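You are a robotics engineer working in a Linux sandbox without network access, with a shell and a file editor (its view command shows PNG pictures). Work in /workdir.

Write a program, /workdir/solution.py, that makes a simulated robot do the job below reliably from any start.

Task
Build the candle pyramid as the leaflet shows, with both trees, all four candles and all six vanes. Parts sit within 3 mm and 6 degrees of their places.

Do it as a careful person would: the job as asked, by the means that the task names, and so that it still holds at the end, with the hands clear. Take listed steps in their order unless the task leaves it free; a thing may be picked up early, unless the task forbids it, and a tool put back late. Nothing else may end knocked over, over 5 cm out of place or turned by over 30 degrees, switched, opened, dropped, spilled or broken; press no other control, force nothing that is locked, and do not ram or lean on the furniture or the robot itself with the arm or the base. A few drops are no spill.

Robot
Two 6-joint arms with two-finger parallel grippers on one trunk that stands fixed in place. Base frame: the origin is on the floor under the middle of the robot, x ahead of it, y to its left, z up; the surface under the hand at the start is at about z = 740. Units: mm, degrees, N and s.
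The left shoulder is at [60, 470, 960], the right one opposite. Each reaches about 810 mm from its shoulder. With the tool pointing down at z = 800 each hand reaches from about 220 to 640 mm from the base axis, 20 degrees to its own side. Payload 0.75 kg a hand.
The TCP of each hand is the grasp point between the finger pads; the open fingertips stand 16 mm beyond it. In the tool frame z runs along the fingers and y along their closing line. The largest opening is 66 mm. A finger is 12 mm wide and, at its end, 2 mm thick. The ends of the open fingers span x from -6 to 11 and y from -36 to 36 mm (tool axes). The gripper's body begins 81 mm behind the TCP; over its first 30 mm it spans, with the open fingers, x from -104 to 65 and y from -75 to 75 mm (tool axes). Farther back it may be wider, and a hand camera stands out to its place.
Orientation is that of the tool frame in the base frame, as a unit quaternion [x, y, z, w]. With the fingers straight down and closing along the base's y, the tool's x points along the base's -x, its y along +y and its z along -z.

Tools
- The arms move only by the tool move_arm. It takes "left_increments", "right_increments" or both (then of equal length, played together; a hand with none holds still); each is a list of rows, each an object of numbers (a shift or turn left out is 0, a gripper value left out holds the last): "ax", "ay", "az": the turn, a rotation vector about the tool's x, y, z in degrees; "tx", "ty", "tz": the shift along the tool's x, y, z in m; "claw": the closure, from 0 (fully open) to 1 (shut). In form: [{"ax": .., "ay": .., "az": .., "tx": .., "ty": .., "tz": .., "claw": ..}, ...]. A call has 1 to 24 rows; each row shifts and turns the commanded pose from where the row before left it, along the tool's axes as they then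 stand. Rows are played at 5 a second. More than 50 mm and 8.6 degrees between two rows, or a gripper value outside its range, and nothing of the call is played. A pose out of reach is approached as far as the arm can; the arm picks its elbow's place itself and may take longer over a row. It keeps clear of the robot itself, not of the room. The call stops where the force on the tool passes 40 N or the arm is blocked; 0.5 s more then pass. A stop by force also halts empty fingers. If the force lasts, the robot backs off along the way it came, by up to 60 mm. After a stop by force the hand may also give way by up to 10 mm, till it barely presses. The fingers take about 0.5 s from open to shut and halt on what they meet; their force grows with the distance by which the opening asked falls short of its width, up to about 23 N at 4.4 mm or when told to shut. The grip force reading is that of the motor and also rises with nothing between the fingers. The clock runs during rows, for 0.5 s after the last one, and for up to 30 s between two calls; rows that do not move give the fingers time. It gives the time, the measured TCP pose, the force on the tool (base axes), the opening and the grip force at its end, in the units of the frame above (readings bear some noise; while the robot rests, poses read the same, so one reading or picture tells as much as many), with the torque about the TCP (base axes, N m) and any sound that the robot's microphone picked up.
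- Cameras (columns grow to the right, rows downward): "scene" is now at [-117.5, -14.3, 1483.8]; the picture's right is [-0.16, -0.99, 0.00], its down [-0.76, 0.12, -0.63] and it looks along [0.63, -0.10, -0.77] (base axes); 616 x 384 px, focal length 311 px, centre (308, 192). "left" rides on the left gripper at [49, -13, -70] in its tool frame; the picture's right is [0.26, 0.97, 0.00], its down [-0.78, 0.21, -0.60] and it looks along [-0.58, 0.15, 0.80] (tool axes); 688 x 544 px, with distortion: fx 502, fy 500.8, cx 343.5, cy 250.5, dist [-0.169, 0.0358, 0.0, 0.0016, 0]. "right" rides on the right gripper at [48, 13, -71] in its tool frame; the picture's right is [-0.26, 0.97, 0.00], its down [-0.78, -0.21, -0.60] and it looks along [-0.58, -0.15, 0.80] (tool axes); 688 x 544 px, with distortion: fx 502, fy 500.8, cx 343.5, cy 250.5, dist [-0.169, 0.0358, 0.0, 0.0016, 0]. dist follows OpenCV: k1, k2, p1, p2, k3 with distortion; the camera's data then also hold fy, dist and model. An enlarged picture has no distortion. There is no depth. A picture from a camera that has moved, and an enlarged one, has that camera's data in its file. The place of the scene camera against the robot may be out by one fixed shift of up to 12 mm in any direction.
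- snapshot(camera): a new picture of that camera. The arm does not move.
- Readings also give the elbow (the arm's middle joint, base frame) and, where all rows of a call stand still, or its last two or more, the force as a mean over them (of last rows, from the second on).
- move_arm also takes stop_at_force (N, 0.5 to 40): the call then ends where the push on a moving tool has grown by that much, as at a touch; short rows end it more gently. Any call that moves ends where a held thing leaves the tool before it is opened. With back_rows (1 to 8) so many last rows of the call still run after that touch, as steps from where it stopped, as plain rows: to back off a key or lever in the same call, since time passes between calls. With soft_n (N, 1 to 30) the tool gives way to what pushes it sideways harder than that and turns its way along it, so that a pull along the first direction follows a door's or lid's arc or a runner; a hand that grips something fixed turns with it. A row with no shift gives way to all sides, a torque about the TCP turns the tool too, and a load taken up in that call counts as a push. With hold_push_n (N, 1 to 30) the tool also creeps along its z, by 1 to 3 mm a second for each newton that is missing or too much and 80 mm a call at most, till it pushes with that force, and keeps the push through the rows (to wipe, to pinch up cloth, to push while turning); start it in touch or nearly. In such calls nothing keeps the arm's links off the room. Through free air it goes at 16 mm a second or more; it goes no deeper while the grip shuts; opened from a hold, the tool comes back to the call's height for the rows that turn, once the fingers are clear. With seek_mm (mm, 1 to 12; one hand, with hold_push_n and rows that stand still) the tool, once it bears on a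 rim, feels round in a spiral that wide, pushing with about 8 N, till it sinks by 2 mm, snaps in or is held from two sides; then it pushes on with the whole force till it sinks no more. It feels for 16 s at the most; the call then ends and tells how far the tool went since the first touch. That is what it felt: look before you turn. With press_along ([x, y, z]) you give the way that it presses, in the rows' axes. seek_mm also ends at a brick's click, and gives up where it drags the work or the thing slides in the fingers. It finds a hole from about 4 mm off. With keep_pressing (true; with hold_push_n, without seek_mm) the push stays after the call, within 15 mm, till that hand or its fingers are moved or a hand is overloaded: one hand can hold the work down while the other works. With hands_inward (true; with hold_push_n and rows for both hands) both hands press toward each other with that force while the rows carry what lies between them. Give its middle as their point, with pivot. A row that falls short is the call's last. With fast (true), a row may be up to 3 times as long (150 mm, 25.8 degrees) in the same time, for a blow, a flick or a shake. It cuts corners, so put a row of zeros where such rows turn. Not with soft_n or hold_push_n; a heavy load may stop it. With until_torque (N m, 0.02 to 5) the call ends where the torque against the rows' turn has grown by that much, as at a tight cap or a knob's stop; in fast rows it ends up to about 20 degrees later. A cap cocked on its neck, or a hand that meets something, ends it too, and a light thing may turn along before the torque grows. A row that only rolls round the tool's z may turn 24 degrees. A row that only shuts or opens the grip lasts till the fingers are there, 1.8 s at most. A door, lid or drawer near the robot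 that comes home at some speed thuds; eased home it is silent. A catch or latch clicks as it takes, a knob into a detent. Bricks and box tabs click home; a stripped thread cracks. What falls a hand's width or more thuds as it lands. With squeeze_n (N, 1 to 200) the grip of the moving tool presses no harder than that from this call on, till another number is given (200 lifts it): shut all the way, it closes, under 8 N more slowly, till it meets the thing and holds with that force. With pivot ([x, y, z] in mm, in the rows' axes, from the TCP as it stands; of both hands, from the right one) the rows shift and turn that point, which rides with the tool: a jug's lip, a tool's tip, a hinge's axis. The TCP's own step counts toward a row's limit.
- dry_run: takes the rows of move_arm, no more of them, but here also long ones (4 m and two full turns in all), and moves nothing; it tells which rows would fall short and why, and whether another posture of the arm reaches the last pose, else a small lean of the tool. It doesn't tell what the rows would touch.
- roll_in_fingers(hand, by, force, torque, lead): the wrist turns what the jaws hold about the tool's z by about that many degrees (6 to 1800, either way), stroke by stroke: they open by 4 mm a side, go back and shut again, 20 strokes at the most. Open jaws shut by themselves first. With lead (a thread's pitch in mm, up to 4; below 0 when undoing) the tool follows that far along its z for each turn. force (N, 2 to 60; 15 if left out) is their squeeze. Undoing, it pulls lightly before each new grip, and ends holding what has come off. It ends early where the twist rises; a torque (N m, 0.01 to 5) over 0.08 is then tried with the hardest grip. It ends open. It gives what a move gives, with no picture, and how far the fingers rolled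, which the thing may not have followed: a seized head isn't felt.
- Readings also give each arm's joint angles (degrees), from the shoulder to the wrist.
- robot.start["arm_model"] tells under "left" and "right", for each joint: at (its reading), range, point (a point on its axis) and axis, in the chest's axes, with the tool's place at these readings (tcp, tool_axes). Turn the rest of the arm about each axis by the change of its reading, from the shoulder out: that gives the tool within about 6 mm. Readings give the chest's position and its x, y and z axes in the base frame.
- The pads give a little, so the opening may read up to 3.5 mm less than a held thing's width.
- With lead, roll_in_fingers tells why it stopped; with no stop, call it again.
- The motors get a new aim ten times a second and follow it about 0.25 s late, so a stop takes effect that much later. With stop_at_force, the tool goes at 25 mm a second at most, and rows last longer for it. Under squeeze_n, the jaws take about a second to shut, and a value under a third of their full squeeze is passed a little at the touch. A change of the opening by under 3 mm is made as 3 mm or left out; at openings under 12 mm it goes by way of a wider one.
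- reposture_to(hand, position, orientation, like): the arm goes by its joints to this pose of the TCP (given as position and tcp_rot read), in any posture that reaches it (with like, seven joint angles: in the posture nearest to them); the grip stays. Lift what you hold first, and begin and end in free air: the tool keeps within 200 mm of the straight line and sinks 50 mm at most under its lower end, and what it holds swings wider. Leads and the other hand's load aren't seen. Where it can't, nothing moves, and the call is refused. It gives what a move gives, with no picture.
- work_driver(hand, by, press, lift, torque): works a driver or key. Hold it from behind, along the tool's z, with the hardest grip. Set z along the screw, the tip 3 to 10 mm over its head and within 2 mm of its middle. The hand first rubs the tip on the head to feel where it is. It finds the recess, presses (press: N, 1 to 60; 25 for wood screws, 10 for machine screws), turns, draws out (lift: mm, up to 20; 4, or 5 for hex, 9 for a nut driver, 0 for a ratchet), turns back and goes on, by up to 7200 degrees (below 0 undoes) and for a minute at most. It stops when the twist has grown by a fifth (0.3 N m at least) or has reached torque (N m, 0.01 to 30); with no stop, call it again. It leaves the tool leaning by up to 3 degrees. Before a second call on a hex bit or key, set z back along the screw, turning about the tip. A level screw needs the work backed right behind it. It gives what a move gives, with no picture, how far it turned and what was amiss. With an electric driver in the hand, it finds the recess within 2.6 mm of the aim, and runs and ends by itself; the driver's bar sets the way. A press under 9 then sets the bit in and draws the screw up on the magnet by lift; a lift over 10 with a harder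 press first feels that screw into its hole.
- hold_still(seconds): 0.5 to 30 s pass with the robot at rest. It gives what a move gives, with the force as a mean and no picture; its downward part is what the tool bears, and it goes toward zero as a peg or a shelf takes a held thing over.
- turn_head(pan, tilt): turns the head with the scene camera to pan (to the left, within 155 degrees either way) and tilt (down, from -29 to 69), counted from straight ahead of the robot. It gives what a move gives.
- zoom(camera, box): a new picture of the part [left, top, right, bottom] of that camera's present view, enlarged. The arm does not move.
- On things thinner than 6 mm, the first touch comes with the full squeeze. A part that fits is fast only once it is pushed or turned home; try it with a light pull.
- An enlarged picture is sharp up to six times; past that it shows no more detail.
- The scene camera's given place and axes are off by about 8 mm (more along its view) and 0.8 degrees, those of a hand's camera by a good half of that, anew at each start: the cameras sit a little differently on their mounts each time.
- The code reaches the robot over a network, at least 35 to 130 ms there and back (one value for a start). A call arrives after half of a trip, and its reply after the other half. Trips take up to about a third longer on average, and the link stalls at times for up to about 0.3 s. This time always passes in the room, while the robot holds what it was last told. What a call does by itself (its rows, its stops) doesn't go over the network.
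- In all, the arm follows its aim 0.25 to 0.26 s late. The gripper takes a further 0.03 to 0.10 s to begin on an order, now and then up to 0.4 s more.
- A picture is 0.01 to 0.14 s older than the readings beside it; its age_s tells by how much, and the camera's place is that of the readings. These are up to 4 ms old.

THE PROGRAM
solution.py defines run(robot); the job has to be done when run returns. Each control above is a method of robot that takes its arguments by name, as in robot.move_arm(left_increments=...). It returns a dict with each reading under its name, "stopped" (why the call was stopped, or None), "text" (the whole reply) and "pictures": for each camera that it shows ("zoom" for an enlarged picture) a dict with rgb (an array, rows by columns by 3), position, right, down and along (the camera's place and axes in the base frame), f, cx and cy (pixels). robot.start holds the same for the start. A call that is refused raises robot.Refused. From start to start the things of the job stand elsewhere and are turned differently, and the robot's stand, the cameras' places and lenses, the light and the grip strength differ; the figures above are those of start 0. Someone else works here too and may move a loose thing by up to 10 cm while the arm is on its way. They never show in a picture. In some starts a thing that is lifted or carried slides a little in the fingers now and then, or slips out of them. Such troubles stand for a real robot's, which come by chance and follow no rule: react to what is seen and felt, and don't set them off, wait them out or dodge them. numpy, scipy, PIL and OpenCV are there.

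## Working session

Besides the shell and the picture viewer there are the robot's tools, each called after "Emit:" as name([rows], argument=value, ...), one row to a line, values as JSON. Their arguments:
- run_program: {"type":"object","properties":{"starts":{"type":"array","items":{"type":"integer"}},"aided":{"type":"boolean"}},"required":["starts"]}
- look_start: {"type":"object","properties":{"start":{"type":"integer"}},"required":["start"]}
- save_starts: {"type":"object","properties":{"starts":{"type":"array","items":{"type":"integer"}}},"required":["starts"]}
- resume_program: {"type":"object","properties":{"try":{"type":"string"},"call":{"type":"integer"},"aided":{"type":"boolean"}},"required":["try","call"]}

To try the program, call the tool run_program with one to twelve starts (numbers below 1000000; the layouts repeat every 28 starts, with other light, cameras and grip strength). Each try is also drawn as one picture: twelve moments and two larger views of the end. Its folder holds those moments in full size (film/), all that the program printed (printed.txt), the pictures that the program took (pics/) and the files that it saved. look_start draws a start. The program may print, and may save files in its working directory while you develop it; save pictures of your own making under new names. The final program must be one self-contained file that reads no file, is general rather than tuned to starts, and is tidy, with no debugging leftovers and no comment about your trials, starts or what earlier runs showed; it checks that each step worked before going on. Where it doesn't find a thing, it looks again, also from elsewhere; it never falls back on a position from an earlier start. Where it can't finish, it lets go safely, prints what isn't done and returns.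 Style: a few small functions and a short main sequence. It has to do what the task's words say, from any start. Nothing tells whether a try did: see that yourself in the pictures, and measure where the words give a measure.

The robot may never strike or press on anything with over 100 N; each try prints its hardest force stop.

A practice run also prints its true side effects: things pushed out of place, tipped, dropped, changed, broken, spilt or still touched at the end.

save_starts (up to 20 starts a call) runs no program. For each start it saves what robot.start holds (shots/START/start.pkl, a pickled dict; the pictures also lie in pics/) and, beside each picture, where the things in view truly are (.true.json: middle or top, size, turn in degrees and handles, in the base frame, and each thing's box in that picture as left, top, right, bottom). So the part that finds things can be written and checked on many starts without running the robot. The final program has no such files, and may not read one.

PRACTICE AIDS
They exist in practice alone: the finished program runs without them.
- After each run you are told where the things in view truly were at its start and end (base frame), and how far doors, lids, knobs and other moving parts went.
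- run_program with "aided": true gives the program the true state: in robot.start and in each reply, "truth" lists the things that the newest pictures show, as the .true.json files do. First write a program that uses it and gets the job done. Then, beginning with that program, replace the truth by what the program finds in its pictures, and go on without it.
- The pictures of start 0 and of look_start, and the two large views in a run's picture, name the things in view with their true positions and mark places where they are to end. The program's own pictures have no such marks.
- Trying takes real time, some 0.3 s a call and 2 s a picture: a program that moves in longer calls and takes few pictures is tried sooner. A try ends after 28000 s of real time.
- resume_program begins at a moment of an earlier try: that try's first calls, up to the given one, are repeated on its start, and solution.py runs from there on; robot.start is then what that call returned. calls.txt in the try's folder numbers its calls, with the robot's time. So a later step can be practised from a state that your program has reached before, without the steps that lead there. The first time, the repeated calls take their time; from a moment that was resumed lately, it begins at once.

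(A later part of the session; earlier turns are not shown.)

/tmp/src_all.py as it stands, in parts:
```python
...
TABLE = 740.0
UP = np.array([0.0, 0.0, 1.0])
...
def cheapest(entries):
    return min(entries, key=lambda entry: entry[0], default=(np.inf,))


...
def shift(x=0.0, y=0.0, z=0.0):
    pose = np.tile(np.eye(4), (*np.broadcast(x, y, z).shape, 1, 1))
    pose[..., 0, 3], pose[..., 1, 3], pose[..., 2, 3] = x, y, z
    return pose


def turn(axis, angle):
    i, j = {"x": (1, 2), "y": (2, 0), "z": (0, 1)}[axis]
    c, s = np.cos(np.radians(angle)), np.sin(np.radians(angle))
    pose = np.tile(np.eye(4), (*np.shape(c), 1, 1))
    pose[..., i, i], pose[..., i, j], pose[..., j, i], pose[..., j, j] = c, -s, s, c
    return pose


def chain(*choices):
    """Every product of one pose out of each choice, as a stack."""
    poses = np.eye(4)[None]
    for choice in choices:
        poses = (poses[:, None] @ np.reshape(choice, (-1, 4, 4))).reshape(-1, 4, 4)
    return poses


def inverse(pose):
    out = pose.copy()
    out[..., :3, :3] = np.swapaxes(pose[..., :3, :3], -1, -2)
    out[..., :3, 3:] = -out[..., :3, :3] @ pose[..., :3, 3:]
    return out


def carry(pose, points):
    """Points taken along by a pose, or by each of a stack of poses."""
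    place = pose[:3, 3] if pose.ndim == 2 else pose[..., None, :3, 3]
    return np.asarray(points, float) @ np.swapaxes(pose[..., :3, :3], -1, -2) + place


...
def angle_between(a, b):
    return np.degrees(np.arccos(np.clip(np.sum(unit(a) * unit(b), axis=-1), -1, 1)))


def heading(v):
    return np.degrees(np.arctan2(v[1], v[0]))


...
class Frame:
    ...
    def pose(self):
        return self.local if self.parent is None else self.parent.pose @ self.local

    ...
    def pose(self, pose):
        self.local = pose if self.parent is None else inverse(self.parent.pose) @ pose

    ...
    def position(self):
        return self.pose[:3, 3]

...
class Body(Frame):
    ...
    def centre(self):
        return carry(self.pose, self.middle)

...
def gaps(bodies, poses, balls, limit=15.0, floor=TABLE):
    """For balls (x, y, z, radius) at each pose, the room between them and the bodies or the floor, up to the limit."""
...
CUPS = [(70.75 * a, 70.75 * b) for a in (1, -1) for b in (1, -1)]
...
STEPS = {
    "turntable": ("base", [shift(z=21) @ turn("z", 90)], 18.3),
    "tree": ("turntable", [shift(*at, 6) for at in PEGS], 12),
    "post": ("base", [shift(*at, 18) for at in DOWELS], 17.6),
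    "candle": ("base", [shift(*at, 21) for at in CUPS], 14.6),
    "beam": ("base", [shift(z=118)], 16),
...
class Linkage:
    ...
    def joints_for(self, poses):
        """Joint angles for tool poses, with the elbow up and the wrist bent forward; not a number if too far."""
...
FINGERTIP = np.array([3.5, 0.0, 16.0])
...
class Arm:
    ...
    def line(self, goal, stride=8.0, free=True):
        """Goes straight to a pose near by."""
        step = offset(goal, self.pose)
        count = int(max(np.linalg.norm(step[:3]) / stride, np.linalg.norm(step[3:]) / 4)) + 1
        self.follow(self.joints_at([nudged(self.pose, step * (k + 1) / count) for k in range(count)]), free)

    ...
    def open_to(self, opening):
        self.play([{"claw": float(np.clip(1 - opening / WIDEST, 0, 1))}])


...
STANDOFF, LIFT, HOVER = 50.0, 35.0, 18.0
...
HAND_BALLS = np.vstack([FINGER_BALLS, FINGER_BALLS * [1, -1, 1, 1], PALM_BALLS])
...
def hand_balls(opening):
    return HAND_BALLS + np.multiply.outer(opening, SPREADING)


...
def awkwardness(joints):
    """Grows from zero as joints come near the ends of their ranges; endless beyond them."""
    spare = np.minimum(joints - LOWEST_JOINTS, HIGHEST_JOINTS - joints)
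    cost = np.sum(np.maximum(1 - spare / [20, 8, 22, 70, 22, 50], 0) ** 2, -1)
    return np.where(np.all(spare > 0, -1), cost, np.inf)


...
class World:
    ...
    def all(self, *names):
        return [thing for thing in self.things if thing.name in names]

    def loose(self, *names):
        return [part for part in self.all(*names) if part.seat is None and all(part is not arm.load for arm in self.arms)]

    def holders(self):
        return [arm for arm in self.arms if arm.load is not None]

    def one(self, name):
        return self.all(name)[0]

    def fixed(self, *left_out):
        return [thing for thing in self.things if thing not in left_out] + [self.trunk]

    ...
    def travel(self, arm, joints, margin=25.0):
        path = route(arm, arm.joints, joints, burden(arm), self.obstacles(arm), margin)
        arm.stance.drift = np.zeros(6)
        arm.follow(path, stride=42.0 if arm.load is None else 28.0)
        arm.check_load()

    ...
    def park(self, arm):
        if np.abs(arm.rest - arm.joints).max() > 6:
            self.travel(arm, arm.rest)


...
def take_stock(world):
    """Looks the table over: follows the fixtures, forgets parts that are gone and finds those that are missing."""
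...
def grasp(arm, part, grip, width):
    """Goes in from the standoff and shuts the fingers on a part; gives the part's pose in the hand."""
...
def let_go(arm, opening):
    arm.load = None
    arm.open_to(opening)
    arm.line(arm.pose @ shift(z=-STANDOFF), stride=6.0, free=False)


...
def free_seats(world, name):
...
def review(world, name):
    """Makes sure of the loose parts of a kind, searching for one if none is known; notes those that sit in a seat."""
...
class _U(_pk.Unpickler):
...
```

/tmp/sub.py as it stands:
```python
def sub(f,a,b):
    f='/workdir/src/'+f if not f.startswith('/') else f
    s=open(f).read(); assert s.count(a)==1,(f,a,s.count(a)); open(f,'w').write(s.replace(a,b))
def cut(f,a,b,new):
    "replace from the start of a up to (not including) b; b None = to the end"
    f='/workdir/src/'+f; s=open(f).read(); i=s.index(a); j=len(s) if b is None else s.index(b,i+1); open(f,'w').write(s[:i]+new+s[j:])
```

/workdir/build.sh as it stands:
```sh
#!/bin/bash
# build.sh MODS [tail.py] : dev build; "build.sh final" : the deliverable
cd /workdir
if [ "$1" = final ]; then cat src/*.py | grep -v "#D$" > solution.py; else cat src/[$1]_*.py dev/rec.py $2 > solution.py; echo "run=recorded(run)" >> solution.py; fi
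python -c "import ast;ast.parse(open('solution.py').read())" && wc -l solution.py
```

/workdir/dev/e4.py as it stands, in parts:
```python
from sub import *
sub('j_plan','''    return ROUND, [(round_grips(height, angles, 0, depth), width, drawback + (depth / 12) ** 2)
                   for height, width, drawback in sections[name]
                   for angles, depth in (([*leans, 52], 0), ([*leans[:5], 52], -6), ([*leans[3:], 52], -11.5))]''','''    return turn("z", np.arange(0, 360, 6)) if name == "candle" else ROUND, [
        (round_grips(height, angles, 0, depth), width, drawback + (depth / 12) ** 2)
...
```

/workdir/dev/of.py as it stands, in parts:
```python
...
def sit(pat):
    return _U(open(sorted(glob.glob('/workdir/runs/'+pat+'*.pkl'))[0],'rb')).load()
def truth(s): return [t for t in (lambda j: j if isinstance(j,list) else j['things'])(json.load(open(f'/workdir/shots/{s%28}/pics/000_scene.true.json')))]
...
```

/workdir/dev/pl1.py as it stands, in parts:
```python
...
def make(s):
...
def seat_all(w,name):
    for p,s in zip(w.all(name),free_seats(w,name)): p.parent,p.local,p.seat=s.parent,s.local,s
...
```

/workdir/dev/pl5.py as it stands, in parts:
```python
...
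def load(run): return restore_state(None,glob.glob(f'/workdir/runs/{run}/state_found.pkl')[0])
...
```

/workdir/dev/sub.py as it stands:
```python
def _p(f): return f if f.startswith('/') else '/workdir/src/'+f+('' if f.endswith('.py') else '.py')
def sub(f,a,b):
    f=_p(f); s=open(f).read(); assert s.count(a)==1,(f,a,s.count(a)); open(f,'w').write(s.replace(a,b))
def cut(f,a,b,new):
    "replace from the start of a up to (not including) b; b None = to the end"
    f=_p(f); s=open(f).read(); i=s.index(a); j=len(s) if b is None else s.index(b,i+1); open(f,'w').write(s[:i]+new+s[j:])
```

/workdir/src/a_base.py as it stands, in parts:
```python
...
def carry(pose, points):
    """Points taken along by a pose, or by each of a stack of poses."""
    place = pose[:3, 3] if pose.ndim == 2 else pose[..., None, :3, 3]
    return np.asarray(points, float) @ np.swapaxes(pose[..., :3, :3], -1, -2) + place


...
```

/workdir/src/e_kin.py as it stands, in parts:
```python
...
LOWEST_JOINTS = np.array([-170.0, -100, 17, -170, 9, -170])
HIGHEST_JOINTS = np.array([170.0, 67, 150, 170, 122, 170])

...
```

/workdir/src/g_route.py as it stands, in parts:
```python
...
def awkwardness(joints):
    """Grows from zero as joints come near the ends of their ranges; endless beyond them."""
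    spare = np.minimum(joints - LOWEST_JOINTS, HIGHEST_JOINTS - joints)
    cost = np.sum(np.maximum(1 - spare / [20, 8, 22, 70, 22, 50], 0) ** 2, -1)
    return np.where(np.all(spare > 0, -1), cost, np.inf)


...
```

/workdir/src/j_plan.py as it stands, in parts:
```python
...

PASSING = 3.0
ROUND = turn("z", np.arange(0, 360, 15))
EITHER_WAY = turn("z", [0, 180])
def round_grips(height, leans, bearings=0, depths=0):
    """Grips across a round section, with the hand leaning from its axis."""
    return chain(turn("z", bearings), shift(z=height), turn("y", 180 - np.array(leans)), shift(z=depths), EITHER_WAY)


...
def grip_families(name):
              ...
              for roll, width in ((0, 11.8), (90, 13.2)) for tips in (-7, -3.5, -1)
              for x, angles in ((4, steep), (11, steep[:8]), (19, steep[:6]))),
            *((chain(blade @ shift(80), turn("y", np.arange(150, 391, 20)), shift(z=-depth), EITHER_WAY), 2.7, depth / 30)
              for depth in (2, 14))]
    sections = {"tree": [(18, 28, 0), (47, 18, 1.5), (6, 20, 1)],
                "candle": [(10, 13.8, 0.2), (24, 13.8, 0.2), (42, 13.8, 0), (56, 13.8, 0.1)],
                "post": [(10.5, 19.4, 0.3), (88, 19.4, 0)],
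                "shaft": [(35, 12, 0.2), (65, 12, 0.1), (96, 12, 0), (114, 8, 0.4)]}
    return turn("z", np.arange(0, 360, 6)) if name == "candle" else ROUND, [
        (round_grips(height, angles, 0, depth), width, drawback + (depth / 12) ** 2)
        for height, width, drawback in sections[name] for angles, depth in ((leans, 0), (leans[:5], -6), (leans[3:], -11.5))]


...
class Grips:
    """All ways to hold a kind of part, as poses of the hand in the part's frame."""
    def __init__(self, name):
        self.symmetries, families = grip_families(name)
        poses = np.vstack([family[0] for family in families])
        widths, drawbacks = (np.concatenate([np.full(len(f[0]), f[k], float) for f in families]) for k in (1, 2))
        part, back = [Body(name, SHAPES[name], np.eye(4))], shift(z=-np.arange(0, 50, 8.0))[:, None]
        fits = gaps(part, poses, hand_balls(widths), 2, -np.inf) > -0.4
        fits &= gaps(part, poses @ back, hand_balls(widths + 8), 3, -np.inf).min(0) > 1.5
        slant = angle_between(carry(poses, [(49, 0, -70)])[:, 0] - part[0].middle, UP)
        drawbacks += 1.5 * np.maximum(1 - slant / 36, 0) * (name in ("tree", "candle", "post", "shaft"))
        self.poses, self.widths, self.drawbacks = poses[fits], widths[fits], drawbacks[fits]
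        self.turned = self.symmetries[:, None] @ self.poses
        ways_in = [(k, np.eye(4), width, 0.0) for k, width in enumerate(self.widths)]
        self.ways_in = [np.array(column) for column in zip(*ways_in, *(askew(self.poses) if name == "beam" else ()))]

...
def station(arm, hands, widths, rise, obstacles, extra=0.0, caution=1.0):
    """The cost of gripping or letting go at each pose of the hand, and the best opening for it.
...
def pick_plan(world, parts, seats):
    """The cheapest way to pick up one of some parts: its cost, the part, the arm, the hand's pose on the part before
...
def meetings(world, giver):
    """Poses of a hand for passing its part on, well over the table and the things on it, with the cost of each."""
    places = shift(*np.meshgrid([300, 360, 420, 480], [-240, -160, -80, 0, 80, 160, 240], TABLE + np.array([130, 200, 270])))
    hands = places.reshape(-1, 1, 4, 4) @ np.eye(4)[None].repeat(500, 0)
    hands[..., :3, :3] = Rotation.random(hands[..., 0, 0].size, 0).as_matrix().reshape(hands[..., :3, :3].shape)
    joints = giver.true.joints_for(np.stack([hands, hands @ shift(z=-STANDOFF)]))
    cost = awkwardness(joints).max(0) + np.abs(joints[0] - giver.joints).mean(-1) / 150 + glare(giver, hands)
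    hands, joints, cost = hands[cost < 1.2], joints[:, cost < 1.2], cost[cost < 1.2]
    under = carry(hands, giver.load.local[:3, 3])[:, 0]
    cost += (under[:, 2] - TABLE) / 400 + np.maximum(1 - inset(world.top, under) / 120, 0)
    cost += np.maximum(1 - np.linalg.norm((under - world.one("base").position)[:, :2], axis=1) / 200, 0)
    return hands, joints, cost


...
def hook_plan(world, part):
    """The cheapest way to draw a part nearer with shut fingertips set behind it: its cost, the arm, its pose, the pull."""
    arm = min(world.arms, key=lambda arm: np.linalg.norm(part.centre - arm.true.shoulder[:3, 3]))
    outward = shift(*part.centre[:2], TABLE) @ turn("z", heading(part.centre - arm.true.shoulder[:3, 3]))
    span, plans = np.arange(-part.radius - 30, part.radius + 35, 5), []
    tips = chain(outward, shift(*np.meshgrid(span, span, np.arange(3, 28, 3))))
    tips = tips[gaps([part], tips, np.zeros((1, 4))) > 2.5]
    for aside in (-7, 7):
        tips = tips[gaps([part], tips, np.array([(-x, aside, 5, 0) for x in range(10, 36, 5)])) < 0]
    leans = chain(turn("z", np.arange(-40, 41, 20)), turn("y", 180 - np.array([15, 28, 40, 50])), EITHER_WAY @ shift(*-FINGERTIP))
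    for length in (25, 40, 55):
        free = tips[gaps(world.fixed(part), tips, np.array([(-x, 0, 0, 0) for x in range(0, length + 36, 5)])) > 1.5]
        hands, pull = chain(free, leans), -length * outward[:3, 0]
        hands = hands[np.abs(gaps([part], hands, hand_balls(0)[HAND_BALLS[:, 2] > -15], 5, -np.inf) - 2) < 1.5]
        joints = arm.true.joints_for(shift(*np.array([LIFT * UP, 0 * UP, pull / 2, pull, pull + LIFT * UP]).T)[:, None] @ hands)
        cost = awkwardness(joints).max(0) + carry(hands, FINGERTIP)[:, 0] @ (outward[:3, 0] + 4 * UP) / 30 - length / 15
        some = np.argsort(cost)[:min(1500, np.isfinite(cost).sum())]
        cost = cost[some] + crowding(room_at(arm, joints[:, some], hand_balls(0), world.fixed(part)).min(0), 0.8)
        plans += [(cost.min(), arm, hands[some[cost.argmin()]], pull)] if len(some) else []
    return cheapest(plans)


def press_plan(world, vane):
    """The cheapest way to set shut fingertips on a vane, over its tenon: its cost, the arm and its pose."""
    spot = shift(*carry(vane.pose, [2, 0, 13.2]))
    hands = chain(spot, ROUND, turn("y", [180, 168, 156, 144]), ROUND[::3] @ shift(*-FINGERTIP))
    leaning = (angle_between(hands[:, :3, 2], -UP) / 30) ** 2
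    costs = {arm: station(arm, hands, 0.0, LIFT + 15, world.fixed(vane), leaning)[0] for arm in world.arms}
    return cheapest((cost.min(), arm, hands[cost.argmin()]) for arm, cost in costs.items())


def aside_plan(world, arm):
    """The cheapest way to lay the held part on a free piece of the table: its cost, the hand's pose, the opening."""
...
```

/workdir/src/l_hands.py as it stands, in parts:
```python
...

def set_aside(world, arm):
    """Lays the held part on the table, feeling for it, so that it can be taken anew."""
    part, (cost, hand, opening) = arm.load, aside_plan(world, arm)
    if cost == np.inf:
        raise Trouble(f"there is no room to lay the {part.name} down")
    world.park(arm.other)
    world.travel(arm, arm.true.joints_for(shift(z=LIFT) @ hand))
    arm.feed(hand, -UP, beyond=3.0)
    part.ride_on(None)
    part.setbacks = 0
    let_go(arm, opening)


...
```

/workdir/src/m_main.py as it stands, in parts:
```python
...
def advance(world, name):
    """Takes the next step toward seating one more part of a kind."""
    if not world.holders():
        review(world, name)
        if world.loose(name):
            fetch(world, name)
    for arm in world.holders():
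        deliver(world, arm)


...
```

```bash
cd /workdir/dev; cat > e5.py <<'E'
from sub import *
sub('j_plan','''    return turn("z", np.arange(0, 360, 6)) if name == "candle" else ROUND, [
        (round_grips(height, angles, 0, depth), width, drawback + (depth / 12) ** 2)
        for height, width, drawback in sections[name] for angles, depth in ((leans, 0), (leans[:5], -6), (leans[3:], -11.5))]''','''    return ROUND, [(round_grips(height, angles, 0, depth), width, drawback + (depth / 12) ** 2)
                   for height, width, drawback in sections[name]
                   for angles, depth in ((leans, 0), (leans[:5], -6), ([*leans[3:], 52], -11.5))]''')
sub('j_plan','''def press_plan(world, vane):''','''def tow_plan(world):
    """The cheapest way to take hold of the base by a candle cup: its cost, the arm, the grip and the opening."""
    base, plans = world.one("base"), []
    grips = chain([shift(*at) for at in CUPS], ROUND, round_grips(32, [0, 15, 30, 45], 0, -8))
    for arm in world.arms:
        hands = base.pose @ grips
        ends = awkwardness(arm.true.joints_for(shift(-TOW) @ hands))
        cost, openings = station(arm, hands, 27.0, LIFT, world.fixed(), ends + hands[:, 0, 3] / 100)
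        plans.append((cost.min(), arm, grips[cost.argmin()], openings[cost.argmin()]))
    return cheapest(plans)


def out_of_reach(world):
    """Whether the base stands so far off that neither hand gets to one of its cups."""
    cups = carry(world.one("base").pose, np.c_[CUPS, np.zeros(len(CUPS))])
    return np.min([np.linalg.norm((cups - arm.true.shoulder[:3, 3])[:, :2], axis=1) for arm in world.arms], 0).max() > 732


def press_plan(world, vane):''')
sub('j_plan','''PASSING = 3.0
''','''PASSING, TOW = 3.0, 40.0
''')
sub('l_hands','''def set_aside(world, arm):''','''def tow_base(world):
    """Slides the base a little toward the robot, if a hand can take hold of it."""
    base, (cost, arm, grip, opening) = world.one("base"), tow_plan(world)
    print(f"  tow {arm.side} cost {cost:.1f} at {grip[:3, 3].round()} lean {angle_between(grip[:3, 2], -UP):.0f}")  #D
    if cost < np.inf:
        world.park(arm.other)
        world.travel(arm, arm.true.joints_for(base.pose @ grip @ shift(z=-STANDOFF)))
        arm.open_to(opening)
        grasp(arm, base, grip, 21.0)
        held = inverse(arm.pose) @ base.pose
        arm.line(shift(-TOW) @ arm.pose, stride=3.0, free=False)
        base.pose = shift(*(arm.pose @ held - base.pose)[:2, 3]) @ base.pose
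        let_go(arm, opening)
        take_stock(world)


def set_aside(world, arm):''')
sub('m_main','''    if not world.holders():
        review(world, name)
''','''    if not world.holders():
        if out_of_reach(world):
            tow_base(world)
        review(world, name)
''')
E
python e5.py; cat > pl9.py <<'E'
from pl1 import *
def desc(g): return f"{g[:3,3].round()} lean {angle_between(g[:3,2],-UP):.0f}"
print([s for s in range(28) if out_of_reach(make(s))])
w=make(23); r=tow_plan(w); print(r[0],r[1].side,desc(r[2]),r[3])
b=w.one('base'); b.pose=shift(-35)@b.pose; print(out_of_reach(w))
for n in ('turntable','tree','post'): seat_all(w,n)
for x in free_seats(w,'candle'):
    r=pick_plan(w,w.all('candle'),[x]); print(f" pick {r[0]:.1f} {r[2].side[0]} {desc(r[3])}")
E
python pl9.py; tail -qn1 ../runs/034*/printed.txt; grep -h "calls.*cpu" ../runs/034*/printed.txt
```

```text
[23]
5.587061129221537 right [-71.  76.  38.] lean 45 43.0
False
 pick 0.2 r [ 0.  0. 56.] lean 15
 pick 3.7 r [-2. -4. 60.] lean 45
 pick 0.0 r [ 0.  0. 42.] lean 15
 pick 0.1 r [ 0.  0. 56.] lean 15
calls 1227 cpu 449 MB 1517
calls 1191 cpu 413 MB 1522
calls 1600 cpu 729 MB 1474
calls 1176 cpu 398 MB 1509
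calls 1039 cpu 339 MB 1487
calls 1700 cpu 1328 MB 1480
calls 1227 cpu 449 MB 1517
calls 1191 cpu 413 MB 1522
calls 1600 cpu 729 MB 1474
calls 1176 cpu 398 MB 1509
calls 1039 cpu 339 MB 1487
calls 1700 cpu 1328 MB 1480
```

```bash
cd /workdir/dev; cat > m1.py <<'E'
import resource
def mb(t): print(t,resource.getrusage(0).ru_maxrss//1000,round(time.process_time()),flush=True)
from pl1 import *
mb('import')
w=make(18); mb('make')
for name in list(STEPS)[:7]:
    Grips(name); mb('grips '+name+' '+str(Grips(name).turned.shape))
    r=pick_plan(w,w.all(name),free_seats(w,name)); mb('pick '+name)
    if r[0]==np.inf: hook_plan(w,w.one(name)); mb('hook')
    seat_all(w,name)
w,pics,p=sit('034_start98/ov/0701'); mb('sit')
r=pick_plan(w,w.loose('vane'),free_seats(w,'vane')); mb('vane')
Grips('vane').passing; mb('vane passing')
a=w.arms[0]; p=w.loose('vane')[0]; a.load=p; p.parent=a.stance; p.local=inverse(r[4]); aside_plan(w,a); mb('aside')
meetings(w,a); mb('meet')
E
python m1.py; head -c 600 ../runs/034_start98/printed.txt
```

```text
import 189 1
make 189 1
grips turntable (2, 174, 4, 4) 189 1
pick turntable 189 1
grips tree (24, 77, 4, 4) 189 1
pick tree 189 2
grips post (24, 73, 4, 4) 189 2
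pick post 189 3
grips candle (24, 168, 4, 4) 189 3
pick candle 189 7
grips beam (4, 189, 4, 4) 189 7
pick beam 189 10
hook 221 11
grips shaft (24, 152, 4, 4) 221 11
pick shaft 221 12
grips hub (6, 48, 4, 4) 221 12
pick hub 221 12
sit 221 12
vane 221 20
vane passing 221 20
aside 221 20
meet 1320 22
The pyramid is built.
calls 1039 cpu 339 MB 1487
```

```bash
cd /workdir/dev; cat > e6.py <<'E'
from sub import *
sub('a_base','''    place = pose[:3, 3] if pose.ndim == 2 else pose[..., None, :3, 3]
''','''    place = pose[..., :3, 3] if pose.ndim == 2 or np.ndim(points) == 1 else pose[..., None, :3, 3]
''')
sub('j_plan','carry(hands, giver.load.local[:3, 3])[:, 0]','carry(hands, giver.load.local[:3, 3])')
sub('j_plan','carry(hands, FINGERTIP)[:, 0]','carry(hands, FINGERTIP)')
sub('j_plan','carry(poses, [(49, 0, -70)])[:, 0]','carry(poses, (49, 0, -70))')
E
python e6.py; grep -n "carry(.*\[:, 0\]" ../src/*.py; python m1.py | tail -2; cat > pl10.py <<'E'
from pl1 import *
for s in (18,23):
    w=make(s)
    for n in ('turntable','tree','post','candle'): seat_all(w,n)
    b=w.one('beam'); c,arm,hand,pull=hook_plan(w,b); print(s,b.centre.round(),heading(b.pose[:,0]),c,arm.side,carry(hand,FINGERTIP).round(),angle_between(hand[:3,2],-UP),pull.round(), arm.true.joints_for(hand).round())
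E
python pl10.py; cd ..; ./build.sh a-m
```

```text
aside 221 25
meet 221 25
2546 solution.py
Traceback (most recent call last):
  File "/workdir/dev/pl10.py", line 5, in <module>
    b=w.one('beam'); c,arm,hand,pull=hook_plan(w,b); print(s,b.centre.round(),heading(b.pose[:,0]),c,arm.side,carry(hand,FINGERTIP).round(),angle_between(hand[:3,2],-UP),pull.round(), arm.true.joints_for(hand).round())
                     ^^^^^^^^^^^^^^^
ValueError: not enough values to unpack (expected 4, got 1)
```

```bash
cd /workdir/dev; cat > pl10.py <<'E'
from pl1 import *
import inspect as I
for s in (18,23):
    w=make(s)
    for n in ('turntable','tree','post','candle'): seat_all(w,n)
    part=b=w.one('beam'); print(s,b.centre.round(),heading(b.pose[:,0]),[ (t.name,t.position.round()) for t in w.all('rack','base')], [t for t in truth(s) if t['name']=='cross beam'])
    world=w
    arm = min(world.arms, key=lambda arm: np.linalg.norm(part.centre - arm.true.shoulder[:3, 3]))
    outward = shift(*part.centre[:2], TABLE) @ turn("z", heading(part.centre - arm.true.shoulder[:3, 3]))
    span, plans = np.arange(-part.radius - 30, part.radius + 35, 5), []
    tips = chain(outward, shift(*np.meshgrid(span, span, np.arange(3, 28, 3))))
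    tips = tips[gaps([part], tips, np.zeros((1, 4))) > 2.5]
    for aside in (-7, 7):
        tips = tips[gaps([part], tips, np.array([(-x, aside, 5, 0) for x in range(10, 36, 5)])) < 0]
    print(len(tips), np.linalg.norm((tips[:,:2,3]-arm.true.shoulder[:2,3]),axis=1).min())
    leans = chain(turn("z", np.arange(-40, 41, 20)), turn("y", 180 - np.array([15, 28, 40, 50])), EITHER_WAY @ shift(*-FINGERTIP))
    for length in (25, 40, 55):
        free = tips[gaps(world.fixed(part), tips, np.array([(-x, 0, 0, 0) for x in range(0, length + 36, 5)])) > 1.5]
        hands, pull = chain(free, leans), -length * outward[:3, 0]
        hands = hands[np.abs(gaps([part], hands, hand_balls(0)[HAND_BALLS[:, 2] > -15], 5, -np.inf) - 2) < 1.5]
        joints = arm.true.joints_for(shift(*np.array([LIFT * UP, 0 * UP, pull / 2, pull, pull + LIFT * UP]).T)[:, None] @ hands)
        aw=awkwardness(joints).max(0); print(length,len(free),len(hands),np.isfinite(aw).sum(), np.nanmin(joints[1,:,1]))
    print(hook_plan(w,b)[0])
E
python pl10.py
```

```text
18 [ 765. -438.  751.] 74.0 [('base', array([ 518., -100.,  740.])), ('rack', array([ 436., -410.,  740.]))] [{'name': 'cross beam', 'centre': [765.0, -438.0, 751.0], 'size': [180.0, 26.0, 12.0], 'yaw': 74.0, 'tilt': 6, 'foot_top_z': [740.0, 762.0], 'box': [367, 80, 408, 89]}]
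600 701.8376916965587
25 287 1619 0 68.91527001578812
40 157 941 0 74.37529434191437
55 49 345 0 83.37340399941465
inf
23 [ 730. -506.  746.] -96.00000000000001 [('base', array([570., -57., 740.])), ('rack', array([ 436., -380.,  740.]))] [{'name': 'cross beam', 'centre': [730.0, -506.0, 746.0], 'size': [180.0, 26.0, 12.0], 'yaw': -96.0, 'tilt': 0, 'foot_top_z': [740.0, 752.0], 'box': [382, 141, 429, 148]}]
434 685.8450160143614
25 84 464 84 61.38891795067478
40 84 464 84 61.38891795067478
55 84 464 84 61.38891795067478
122.66519163044309
```

```bash
cd /workdir/dev; ls ../runs/027_start18 ../runs/027_start18/ov ../runs/027_start23/ov ../runs/018_start51 ../runs/008_start18 | head -70 | tr '\n' ' '; python - <<'E'
import pickle,glob,numpy as np
for f in sorted(glob.glob('/workdir/runs/03[2-4]*/log.pkl')):
    try: L=pickle.load(open(f,'rb'))
    except Exception as e: print(f,e); continue
    print(f[14:26],[max(r[s+'_joint angles'][1] for r in L if s+'_joint angles' in r) for s in('left','right')])
E
```

```text
../runs/008_start18: calls.txt film film.png log.pkl printed.txt solution.py  ../runs/018_start51: calls.txt film film.png log.pkl loose.pkl printed.txt solution.py state.pkl  ../runs/027_start18: calls.txt film film.png log.pkl printed.txt solution.py state_found.pkl 032_start58/ [57.6, 62.5]
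032_start59/ [64.4, 62.3]
032_start60/ [58.8, 58.6]
032_start61/ [56.4, 63.0]
033_start89/ [64.6, 62.9]
033_start90/ [57.5, 61.0]
033_start91/ [60.9, 65.2]
033_start92/ [60.7, 64.6]
033_start93/ [62.3, 62.1]
034_start94/ [62.5, 65.6]
034_start95/ [62.7, 64.2]
034_start96/ [62.4, 61.5]
034_start97/ [63.8, 61.2]
034_start98/ [63.6, 63.7]
034_start99/ [61.7, 63.3]ls: cannot access '../runs/027_start18/ov': No such file or directory
ls: cannot access '../runs/027_start23/ov': No such file or directory
```

Emit:
look_start(start=18)

```text
time: 0.0
left_position: [401.4, 585.6, 942.5]
left_tcp_rot: [-0.001, 1.0, -0.004, -0.013]
left_contact_force: [0.1, -0.8, 0.3]
left_torque: [-0.01, -0.02, -0.01]
left_opening: 65.9
left_gripper_force: 0.0
left_joint angles: [-18.7, 5.3, 0.0, 106.3, 0.0, 70.0, -18.6]
left_elbow: [143.1, 498.2, 1253.0]
right_position: [295.5, -389.7, 976.2]
right_tcp_rot: [0.0, 1.0, -0.001, -0.005]
right_contact_force: [-0.3, 0.6, 0.5]
right_torque: [-0.05, 0.04, -0.01]
right_opening: 65.9
right_gripper_force: 0.0
right_joint angles: [18.7, -18.0, 0.0, 125.0, 0.1, 73.7, 18.6]
right_elbow: [26.0, -482.1, 1264.0]
chest position: [0.0, 0.1, 960.0]
chest axes: [[1.0, 0.0, 0.0], [0.0, 1.0, 0.0], [0.0, 0.0, 1.0]]
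head pan, tilt: [-4.4, 62.3]
pictures: runs/035_start18/pics/000_scene.png, runs/035_start18/pics/000_right.png, runs/035_start18/pics/000_left.png
```

```bash
cd /workdir/dev; python - <<'E'
from of import *
ims=[]
for f in ('008_start18','018_start51','027_start18','027_start23'):
    L=pickle.load(open(f'/workdir/runs/{f}/log.pkl','rb'))
    P=[(k,r['call']) for k,r in enumerate(L) if r.get('pictures')]
    print(f,len(L),len(P), list(L[1].keys())[-4:])
E
ls ../runs/027_start18/film ../runs/027_start23/film | head -40 | tr '\n' ' '
```

```text
../runs/027_start18/film: 00_0s.png 01_8s.png 02_23s.png 03_40s.png 04_58s.png 05_75s.png 06_91s.png 07_111s.png 08_125s.png 09_155s.png 10_184s.png 11_211s.png  ../runs/027_start23/film: 00_0s.png 01_7s.png 02_27s.png 03_39s.png 04_60s.png 05_78s.png 06_97s.png 07_111s.png 08_134s.png 09_152s.png 10_173s.png 11_195s.png Traceback (most recent call last):
  File "<stdin>", line 5, in <module>
KeyError: 'call'
```

View /workdir/runs/027_start18/film.png

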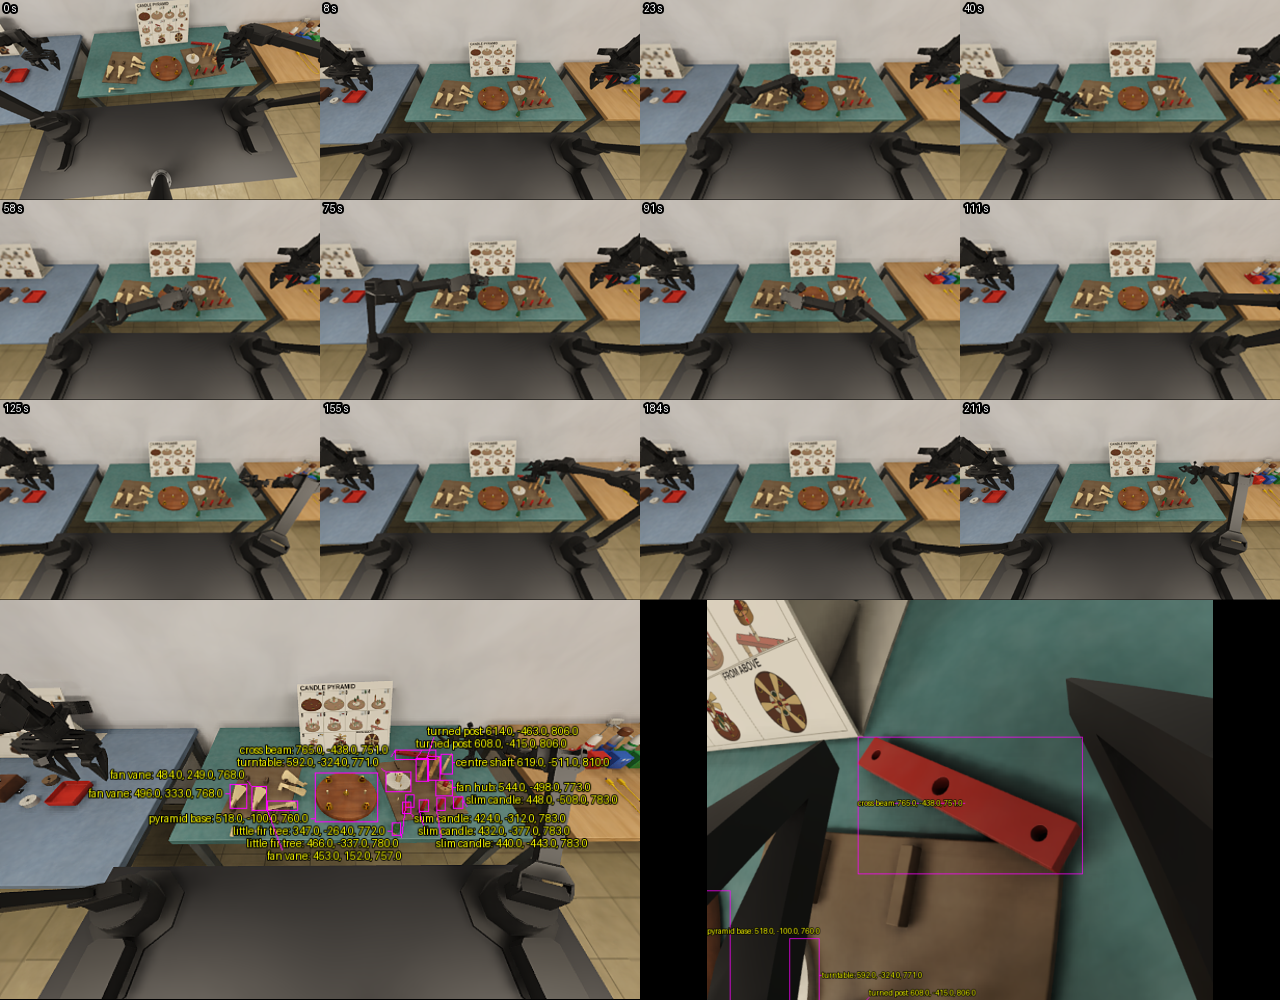

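```bash
cd /workdir/dev; cat > pl11.py <<'E'
from pl1 import *
for s in (18,23):
    u=_U(open(f'/workdir/runs/027_start{s}/state_found.pkl','rb')); c,w=u.load()
    for t in w.things: t.__dict__.setdefault('failed_grips',[])
    for n in ('turntable','tree','post','candle'): seat_all(w,n)
    b=w.one('beam'); print(s,b.centre.round(),b.pose[:3,0],w.arms[1].errors.round(1), pick_plan(w,[b],free_seats(w,'beam'))[0])
    r=hook_plan(w,b)
    if r[0]<np.inf:
        c,arm,hand,pull=r; print(c,arm.side,carry(hand,FINGERTIP).round(),angle_between(hand[:3,2],-UP),pull.round(), arm.true.joints_for(hand).round())
    else: print('inf')
E
python pl11.py
```

```text
Traceback (most recent call last):
  File "/workdir/dev/pl11.py", line 3, in <module>
    u=_U(open(f'/workdir/runs/027_start{s}/state_found.pkl','rb')); c,w=u.load()
      ^^
NameError: name '_U' is not defined
```

```bash
cd /workdir/dev; sed -i 's/^from pl1 import \*/from pl1 import *\nfrom of import _U/' pl11.py; python pl11.py
```

```text
18 [ 767. -440.  752.] [ 0.27  0.96 -0.04] [ 0.7  0.6  0.4 -2.  -0.4  0.5] inf
124.51306371704871 right [ 782. -496.  755.] 50.0 [-40.  -2.  -0.] [  2.  66.  52. -46.  21.  57.]
23 [ 730. -503.  746.] [ 0.11  0.99 -0.  ] [-0.7 -0.1  0.5  2.4 -1.7 -3.1] inf
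122.55574624128342 right [ 749. -586.  746.] 40.000000000000014 [-55.   3.  -0.] [-11.  64.  51.  12.  26. -17.]
```

```bash
cd /workdir/dev; python - <<'E'
from sub import *
sub('e_kin','[170.0, 67, 150','[170.0, 68.5, 150')
sub('g_route','[20, 8, 22, 70, 22, 50]','[20, 9, 22, 70, 22, 50]')
E
cd ..; ./build.sh a-m; df -h /workdir | tail -1
```

```text
2546 solution.py
/dev/vda        252G   15G   68G  18% /
```

Emit:
run_program(starts=[102,105,106,107,108,110])

```text
start 102: the program ran to its end; ended at 2340 s after 1341 calls; force stops 0; side effects: none; picture: runs/036_start102/film.png
truly, at the start (base frame, mm): pyramid base middle [518.0, -100.0, 760.0], turned -90.0 degrees; slim candle middle [424.0, -312.0, 783.0], turned -83.0 degrees; slim candle middle [432.0, -377.0, 783.0], turned -83.0 degrees; slim candle middle [440.0, -443.0, 783.0], turned -83.0 degrees; slim candle middle [448.0, -508.0, 783.0], turned -83.0 degrees; turntable middle [592.0, -324.0, 771.0], turned -83.0 degrees; little fir tree middle [466.0, -337.0, 780.0], turned -65.0 degrees; little fir tree middle [347.0, -264.0, 772.0], turned 44.0 degrees; turned post middle [608.0, -415.0, 806.0], turned -83.0 degrees; turned post middle [614.0, -463.0, 806.0], turned -83.0 degrees; cross beam middle [765.0, -438.0, 751.0], turned 74.0 degrees; centre shaft middle [619.0, -511.0, 810.0], turned -83.0 degrees; fan hub middle [544.0, -498.0, 773.0], turned 167.0 degrees; fan vane middle [496.0, 333.0, 768.0], turned -8.0 degrees; fan vane middle [484.0, 249.0, 768.0], turned -8.0 degrees; fan vane middle [453.0, 152.0, 757.0], turned 100.0 degrees
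truly, at the end (base frame, mm): pyramid base middle [518.0, -100.0, 760.0], turned -90.0 degrees; slim candle middle [448.0, -29.0, 796.0], turned -178.0 degrees; slim candle middle [448.0, -170.0, 796.0], turned -179.0 degrees; slim candle middle [589.0, -170.0, 796.0], turned -29.0 degrees; slim candle middle [589.0, -29.0, 796.0], turned 29.0 degrees; turntable middle [519.0, -100.0, 784.0], turned -93.0 degrees; little fir tree middle [553.0, -101.0, 800.0], turned 132.0 degrees; little fir tree middle [485.0, -98.0, 800.0], turned 104.0 degrees; turned post middle [518.0, -175.0, 816.0], turned 120.0 degrees; turned post middle [518.0, -25.0, 816.0], turned -122.0 degrees; cross beam middle [519.0, -99.0, 864.0], turned 90.0 degrees; centre shaft middle [518.0, -100.0, 848.0], turned -32.0 degrees; fan hub middle [518.0, -99.0, 914.0], turned 89.0 degrees; fan vane middle [577.0, -67.0, 911.0], turned 29.0 degrees; fan vane middle [519.0, -32.0, 911.0], turned 89.0 degrees; fan vane middle [460.0, -64.0, 911.0], turned 148.0 degrees
Setback: the vane is no longer where it was
The pyramid is built.
calls 1342 cpu 567 MB 356

start 105: the program ran to its end; ended at 2155 s after 1268 calls; force stops 0; side effects: none; picture: runs/036_start105/film.png
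truly, at the start (base frame, mm): pyramid base middle [418.0, 0.0, 760.0], turned -90.0 degrees; slim candle middle [303.0, -210.0, 783.0], turned -85.0 degrees; slim candle middle [309.0, -276.0, 783.0], turned -85.0 degrees; slim candle middle [315.0, -341.0, 783.0], turned -85.0 degrees; slim candle middle [321.0, -407.0, 783.0], turned -85.0 degrees; turntable middle [471.0, -227.0, 771.0], turned -85.0 degrees; little fir tree middle [252.0, -387.0, 772.0], turned 113.0 degrees; little fir tree middle [681.0, -301.0, 752.0], turned -52.0 degrees; turned post middle [484.0, -319.0, 806.0], turned -85.0 degrees; turned post middle [488.0, -367.0, 806.0], turned -85.0 degrees; cross beam middle [572.0, -291.0, 764.0], turned -85.0 degrees; centre shaft middle [493.0, -415.0, 810.0], turned -85.0 degrees; fan hub middle [387.0, -336.0, 773.0], turned 100.0 degrees; fan vane middle [487.0, 507.0, 752.0], turned 157.0 degrees; fan vane middle [339.0, 327.0, 768.0], turned -2.0 degrees; fan vane middle [338.0, 201.0, 754.0], turned -139.0 degrees
truly, at the end (base frame, mm): pyramid base middle [418.0, 0.0, 760.0], turned -90.0 degrees; slim candle middle [347.0, 71.0, 796.0], turned 179.0 degrees; slim candle middle [489.0, -70.0, 796.0], turned 86.0 degrees; slim candle middle [347.0, -70.0, 796.0], turned 122.0 degrees; slim candle middle [489.0, 71.0, 796.0], turned 58.0 degrees; turntable middle [418.0, 0.0, 784.0], turned -92.0 degrees; little fir tree middle [385.0, 1.0, 800.0], turned -95.0 degrees; little fir tree middle [452.0, -1.0, 800.0], turned -116.0 degrees; turned post middle [418.0, -75.0, 816.0], turned 92.0 degrees; turned post middle [418.0, 75.0, 816.0], turned -27.0 degrees; cross beam middle [418.0, 0.0, 864.0], turned -90.0 degrees; centre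 shaft middle [419.0, 0.0, 848.0], turned -47.0 degrees; fan hub middle [419.0, -1.0, 914.0], turned -89.0 degrees; fan vane middle [359.0, 31.0, 911.0], turned 153.0 degrees; fan vane middle [417.0, 67.0, 911.0], turned 91.0 degrees; fan vane middle [418.0, -68.0, 911.0], turned -91.0 degrees
Setback: the right arm was stopped: stopped in row 6 (right hand): the held thing left the tool; the commanded
Setback: the right arm was stopped: stopped in row 21 (right hand): the held thing left the tool; the commande
The pyramid is built.
calls 1269 cpu 506 MB 307

start 106: the program ran to its end; ended at 2064 s after 1210 calls; force stops 0; side effects: none; picture: runs/036_start106/film.png
truly, at the start (base frame, mm): pyramid base middle [512.0, -71.0, 760.0], turned 176.0 degrees; slim candle middle [428.0, -304.0, 783.0], turned -90.0 degrees; slim candle middle [429.0, -370.0, 783.0], turned -90.0 degrees; slim candle middle [429.0, -436.0, 783.0], turned -90.0 degrees; slim candle middle [429.0, -502.0, 783.0], turned -90.0 degrees; turntable middle [661.0, -639.0, 763.0], turned -32.0 degrees; little fir tree middle [683.0, -308.0, 780.0], turned 169.0 degrees; little fir tree middle [360.0, -296.0, 772.0], turned -168.0 degrees; turned post middle [599.0, -428.0, 806.0], turned -90.0 degrees; turned post middle [599.0, -476.0, 806.0], turned -90.0 degrees; cross beam middle [726.0, -413.0, 757.0], turned 140.0 degrees; centre shaft middle [600.0, -524.0, 810.0], turned -90.0 degrees; fan hub middle [581.0, -323.0, 773.0], turned -16.0 degrees; fan vane middle [363.0, 347.0, 748.0], turned -148.0 degrees; fan vane middle [435.0, 229.0, 761.0], turned 157.0 degrees; fan vane middle [683.0, 369.0, 752.0], turned 172.0 degrees
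truly, at the end (base frame, mm): pyramid base middle [512.0, -71.0, 760.0], turned 176.0 degrees; slim candle middle [437.0, -137.0, 796.0], turned -34.0 degrees; slim candle middle [578.0, -146.0, 796.0], turned 176.0 degrees; slim candle middle [446.0, 4.0, 796.0], turned -3.0 degrees; slim candle middle [587.0, -5.0, 796.0], turned 12.0 degrees; turntable middle [512.0, -71.0, 784.0], turned -4.0 degrees; little fir tree middle [514.0, -37.0, 800.0], turned -124.0 degrees; little fir tree middle [510.0, -105.0, 800.0], turned -35.0 degrees; turned post middle [437.0, -66.0, 816.0], turned -6.0 degrees; turned post middle [587.0, -76.0, 816.0], turned 11.0 degrees; cross beam middle [512.0, -71.0, 864.0], turned 176.0 degrees; centre shaft middle [512.0, -71.0, 848.0], turned -52.0 degrees; fan hub middle [512.0, -71.0, 914.0], turned -5.0 degrees; fan vane middle [539.0, -133.0, 911.0], turned -67.0 degrees; fan vane middle [483.0, -11.0, 911.0], turned 116.0 degrees; fan vane middle [580.0, -76.0, 911.0], turned -4.0 degrees
Setback: no hand can take the vane where it lies
Setback: the vane cannot be set in as it is held
The pyramid is built.
calls 1211 cpu 469 MB 378

start 107: the program ran to its end; ended at 2102 s after 1315 calls; force stops 0; side effects: none; picture: runs/036_start107/film.png
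truly, at the start (base frame, mm): pyramid base middle [570.0, -57.0, 760.0], turned 85.0 degrees; slim candle middle [446.0, -282.0, 783.0], turned -96.0 degrees; slim candle middle [439.0, -347.0, 783.0], turned -96.0 degrees; slim candle middle [433.0, -413.0, 783.0], turned -96.0 degrees; slim candle middle [426.0, -479.0, 783.0], turned -96.0 degrees; turntable middle [597.0, -282.0, 771.0], turned 3.0 degrees; little fir tree middle [532.0, -444.0, 780.0], turned 161.0 degrees; little fir tree middle [774.0, -249.0, 772.0], turned -54.0 degrees; turned post middle [603.0, -423.0, 806.0], turned -96.0 degrees; turned post middle [598.0, -471.0, 806.0], turned -96.0 degrees; cross beam middle [730.0, -506.0, 746.0], turned -96.0 degrees; centre shaft middle [593.0, -519.0, 810.0], turned -96.0 degrees; fan hub middle [452.0, -546.0, 770.0], turned 100.0 degrees; fan vane middle [613.0, 468.0, 752.0], turned -131.0 degrees; fan vane middle [392.0, 227.0, 752.0], turned -99.0 degrees; fan vane middle [526.0, 195.0, 760.0], turned -127.0 degrees
truly, at the end (base frame, mm): pyramid base middle [539.0, -67.0, 760.0], turned 83.0 degrees; slim candle middle [460.0, -128.0, 796.0], turned -52.0 degrees; slim candle middle [600.0, -145.0, 796.0], turned -154.0 degrees; slim candle middle [477.0, 12.0, 796.0], turned 22.0 degrees; slim candle middle [618.0, -5.0, 796.0], turned -113.0 degrees; turntable middle [539.0, -67.0, 784.0], turned 81.0 degrees; little fir tree middle [505.0, -62.0, 800.0], turned 142.0 degrees; little fir tree middle [572.0, -72.0, 800.0], turned 20.0 degrees; turned post middle [529.0, -141.0, 816.0], turned 83.0 degrees; turned post middle [547.0, 8.0, 816.0], turned -142.0 degrees; cross beam middle [538.0, -67.0, 864.0], turned -97.0 degrees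; centre shaft middle [538.0, -66.0, 848.0], turned -80.0 degrees; fan hub middle [537.0, -65.0, 914.0], turned -41.0 degrees; fan vane middle [523.0, -132.0, 912.0], turned -102.0 degrees; fan vane middle [600.0, -43.0, 912.0], turned 19.0 degrees; fan vane middle [551.0, 1.0, 910.0], turned 77.0 degrees
Setback: the vane cannot be set in as it is held
Setback: the vane cannot be set in as it is held
Setback: the vane cannot be set in as it is held
Setback: no hand can take the vane where it lies
Setback: no hand can take the vane where it lies
Setback: no hand can take the vane where it lies
Not finished: a vane could not be set in. Still to be set in: 1 x vane
calls 1316 cpu 461 MB 338

start 108: the program ran to its end; ended at 1874 s after 1103 calls; force stops 0; side effects: none; picture: runs/036_start108/film.png
truly, at the start (base frame, mm): pyramid base middle [378.0, -166.0, 760.0], turned -95.0 degrees; slim candle middle [278.0, -384.0, 783.0], turned -88.0 degrees; slim candle middle [280.0, -450.0, 783.0], turned -88.0 degrees; slim candle middle [283.0, -516.0, 783.0], turned -88.0 degrees; slim candle middle [285.0, -582.0, 783.0], turned -88.0 degrees; turntable middle [444.0, -410.0, 771.0], turned -88.0 degrees; little fir tree middle [628.0, -509.0, 772.0], turned -86.0 degrees; little fir tree middle [337.0, -527.0, 780.0], turned 57.0 degrees; turned post middle [452.0, -503.0, 806.0], turned -88.0 degrees; turned post middle [454.0, -551.0, 806.0], turned -88.0 degrees; cross beam middle [568.0, -609.0, 754.0], turned -148.0 degrees; centre shaft middle [456.0, -599.0, 810.0], turned -88.0 degrees; fan hub middle [362.0, -647.0, 770.0], turned -69.0 degrees; fan vane middle [275.0, 187.0, 762.0], turned -76.0 degrees; fan vane middle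 [620.0, 31.0, 750.0], turned -1.0 degrees; fan vane middle [399.0, 50.0, 753.0], turned -83.0 degrees
truly, at the end (base frame, mm): pyramid base middle [379.0, -165.0, 760.0], turned -95.0 degrees; slim candle middle [302.0, -229.0, 796.0], turned -110.0 degrees; slim candle middle [443.0, -242.0, 796.0], turned 85.0 degrees; slim candle middle [456.0, -101.0, 796.0], turned -66.0 degrees; slim candle middle [315.0, -88.0, 796.0], turned 175.0 degrees; turntable middle [379.0, -165.0, 784.0], turned -98.0 degrees; little fir tree middle [345.0, -160.0, 800.0], turned -121.0 degrees; little fir tree middle [413.0, -170.0, 800.0], turned 168.0 degrees; turned post middle [386.0, -91.0, 816.0], turned 87.0 degrees; turned post middle [371.0, -240.0, 816.0], turned 83.0 degrees; cross beam middle [378.0, -166.0, 864.0], turned -95.0 degrees; centre shaft middle [378.0, -165.0, 848.0], turned 132.0 degrees; fan hub middle [377.0, -166.0, 914.0], turned 27.0 degrees; fan vane middle [321.0, -129.0, 911.0], turned 146.0 degrees; fan vane middle [434.0, -203.0, 911.0], turned -33.0 degrees; fan vane middle [317.0, -196.0, 910.0], turned -154.0 degrees
The pyramid is built.
calls 1104 cpu 416 MB 307

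start 110: the program ran to its end; ended at 2319 s after 1312 calls; force stops 0; side effects: none; picture: runs/036_start110/film.png
truly, at the start (base frame, mm): pyramid base middle [491.0, 34.0, 760.0], turned -96.0 degrees; slim candle middle [340.0, -160.0, 783.0], turned -89.0 degrees; slim candle middle [341.0, -226.0, 783.0], turned -89.0 degrees; slim candle middle [342.0, -292.0, 783.0], turned -89.0 degrees; slim candle middle [344.0, -358.0, 783.0], turned -89.0 degrees; turntable middle [505.0, -188.0, 771.0], turned -89.0 degrees; little fir tree middle [309.0, 177.0, 772.0], turned -67.0 degrees; little fir tree middle [318.0, -57.0, 772.0], turned -50.0 degrees; turned post middle [512.0, -281.0, 806.0], turned -89.0 degrees; turned post middle [513.0, -329.0, 806.0], turned -89.0 degrees; cross beam middle [673.0, -148.0, 746.0], turned 92.0 degrees; centre shaft middle [514.0, -377.0, 810.0], turned -89.0 degrees; fan hub middle [582.0, -420.0, 770.0], turned -17.0 degrees; fan vane middle [328.0, 525.0, 757.0], turned -104.0 degrees; fan vane middle [394.0, 367.0, 768.0], turned -2.0 degrees; fan vane middle [413.0, 250.0, 755.0], turned 92.0 degrees
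truly, at the end (base frame, mm): pyramid base middle [491.0, 35.0, 760.0], turned -96.0 degrees; slim candle middle [414.0, -28.0, 796.0], turned 127.0 degrees; slim candle middle [554.0, -44.0, 796.0], turned -112.0 degrees; slim candle middle [429.0, 112.0, 796.0], turned -156.0 degrees; slim candle middle [570.0, 97.0, 796.0], turned -78.0 degrees; turntable middle [491.0, 35.0, 784.0], turned -97.0 degrees; little fir tree middle [526.0, 31.0, 800.0], turned -101.0 degrees; little fir tree middle [457.0, 38.0, 800.0], turned 7.0 degrees; turned post middle [500.0, 109.0, 816.0], turned -5.0 degrees; turned post middle [483.0, -40.0, 816.0], turned 86.0 degrees; cross beam middle [491.0, 34.0, 864.0], turned 84.0 degrees; centre shaft middle [491.0, 34.0, 848.0], turned -53.0 degrees; fan hub middle [490.0, 34.0, 914.0], turned 146.0 degrees; fan vane middle [434.0, 71.0, 910.0], turned 147.0 degrees; fan vane middle [494.0, 102.0, 911.0], turned 87.0 degrees; fan vane middle [430.0, 4.0, 910.0], turned -153.0 degrees
Setback: the right arm was stopped: stopped in row 15 (right hand): the held thing left the tool; the commande
Setback: the vane cannot be set in as it is held
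Setback: the vane cannot be set in as it is held
The pyramid is built.
calls 1313 cpu 538 MB 307
```

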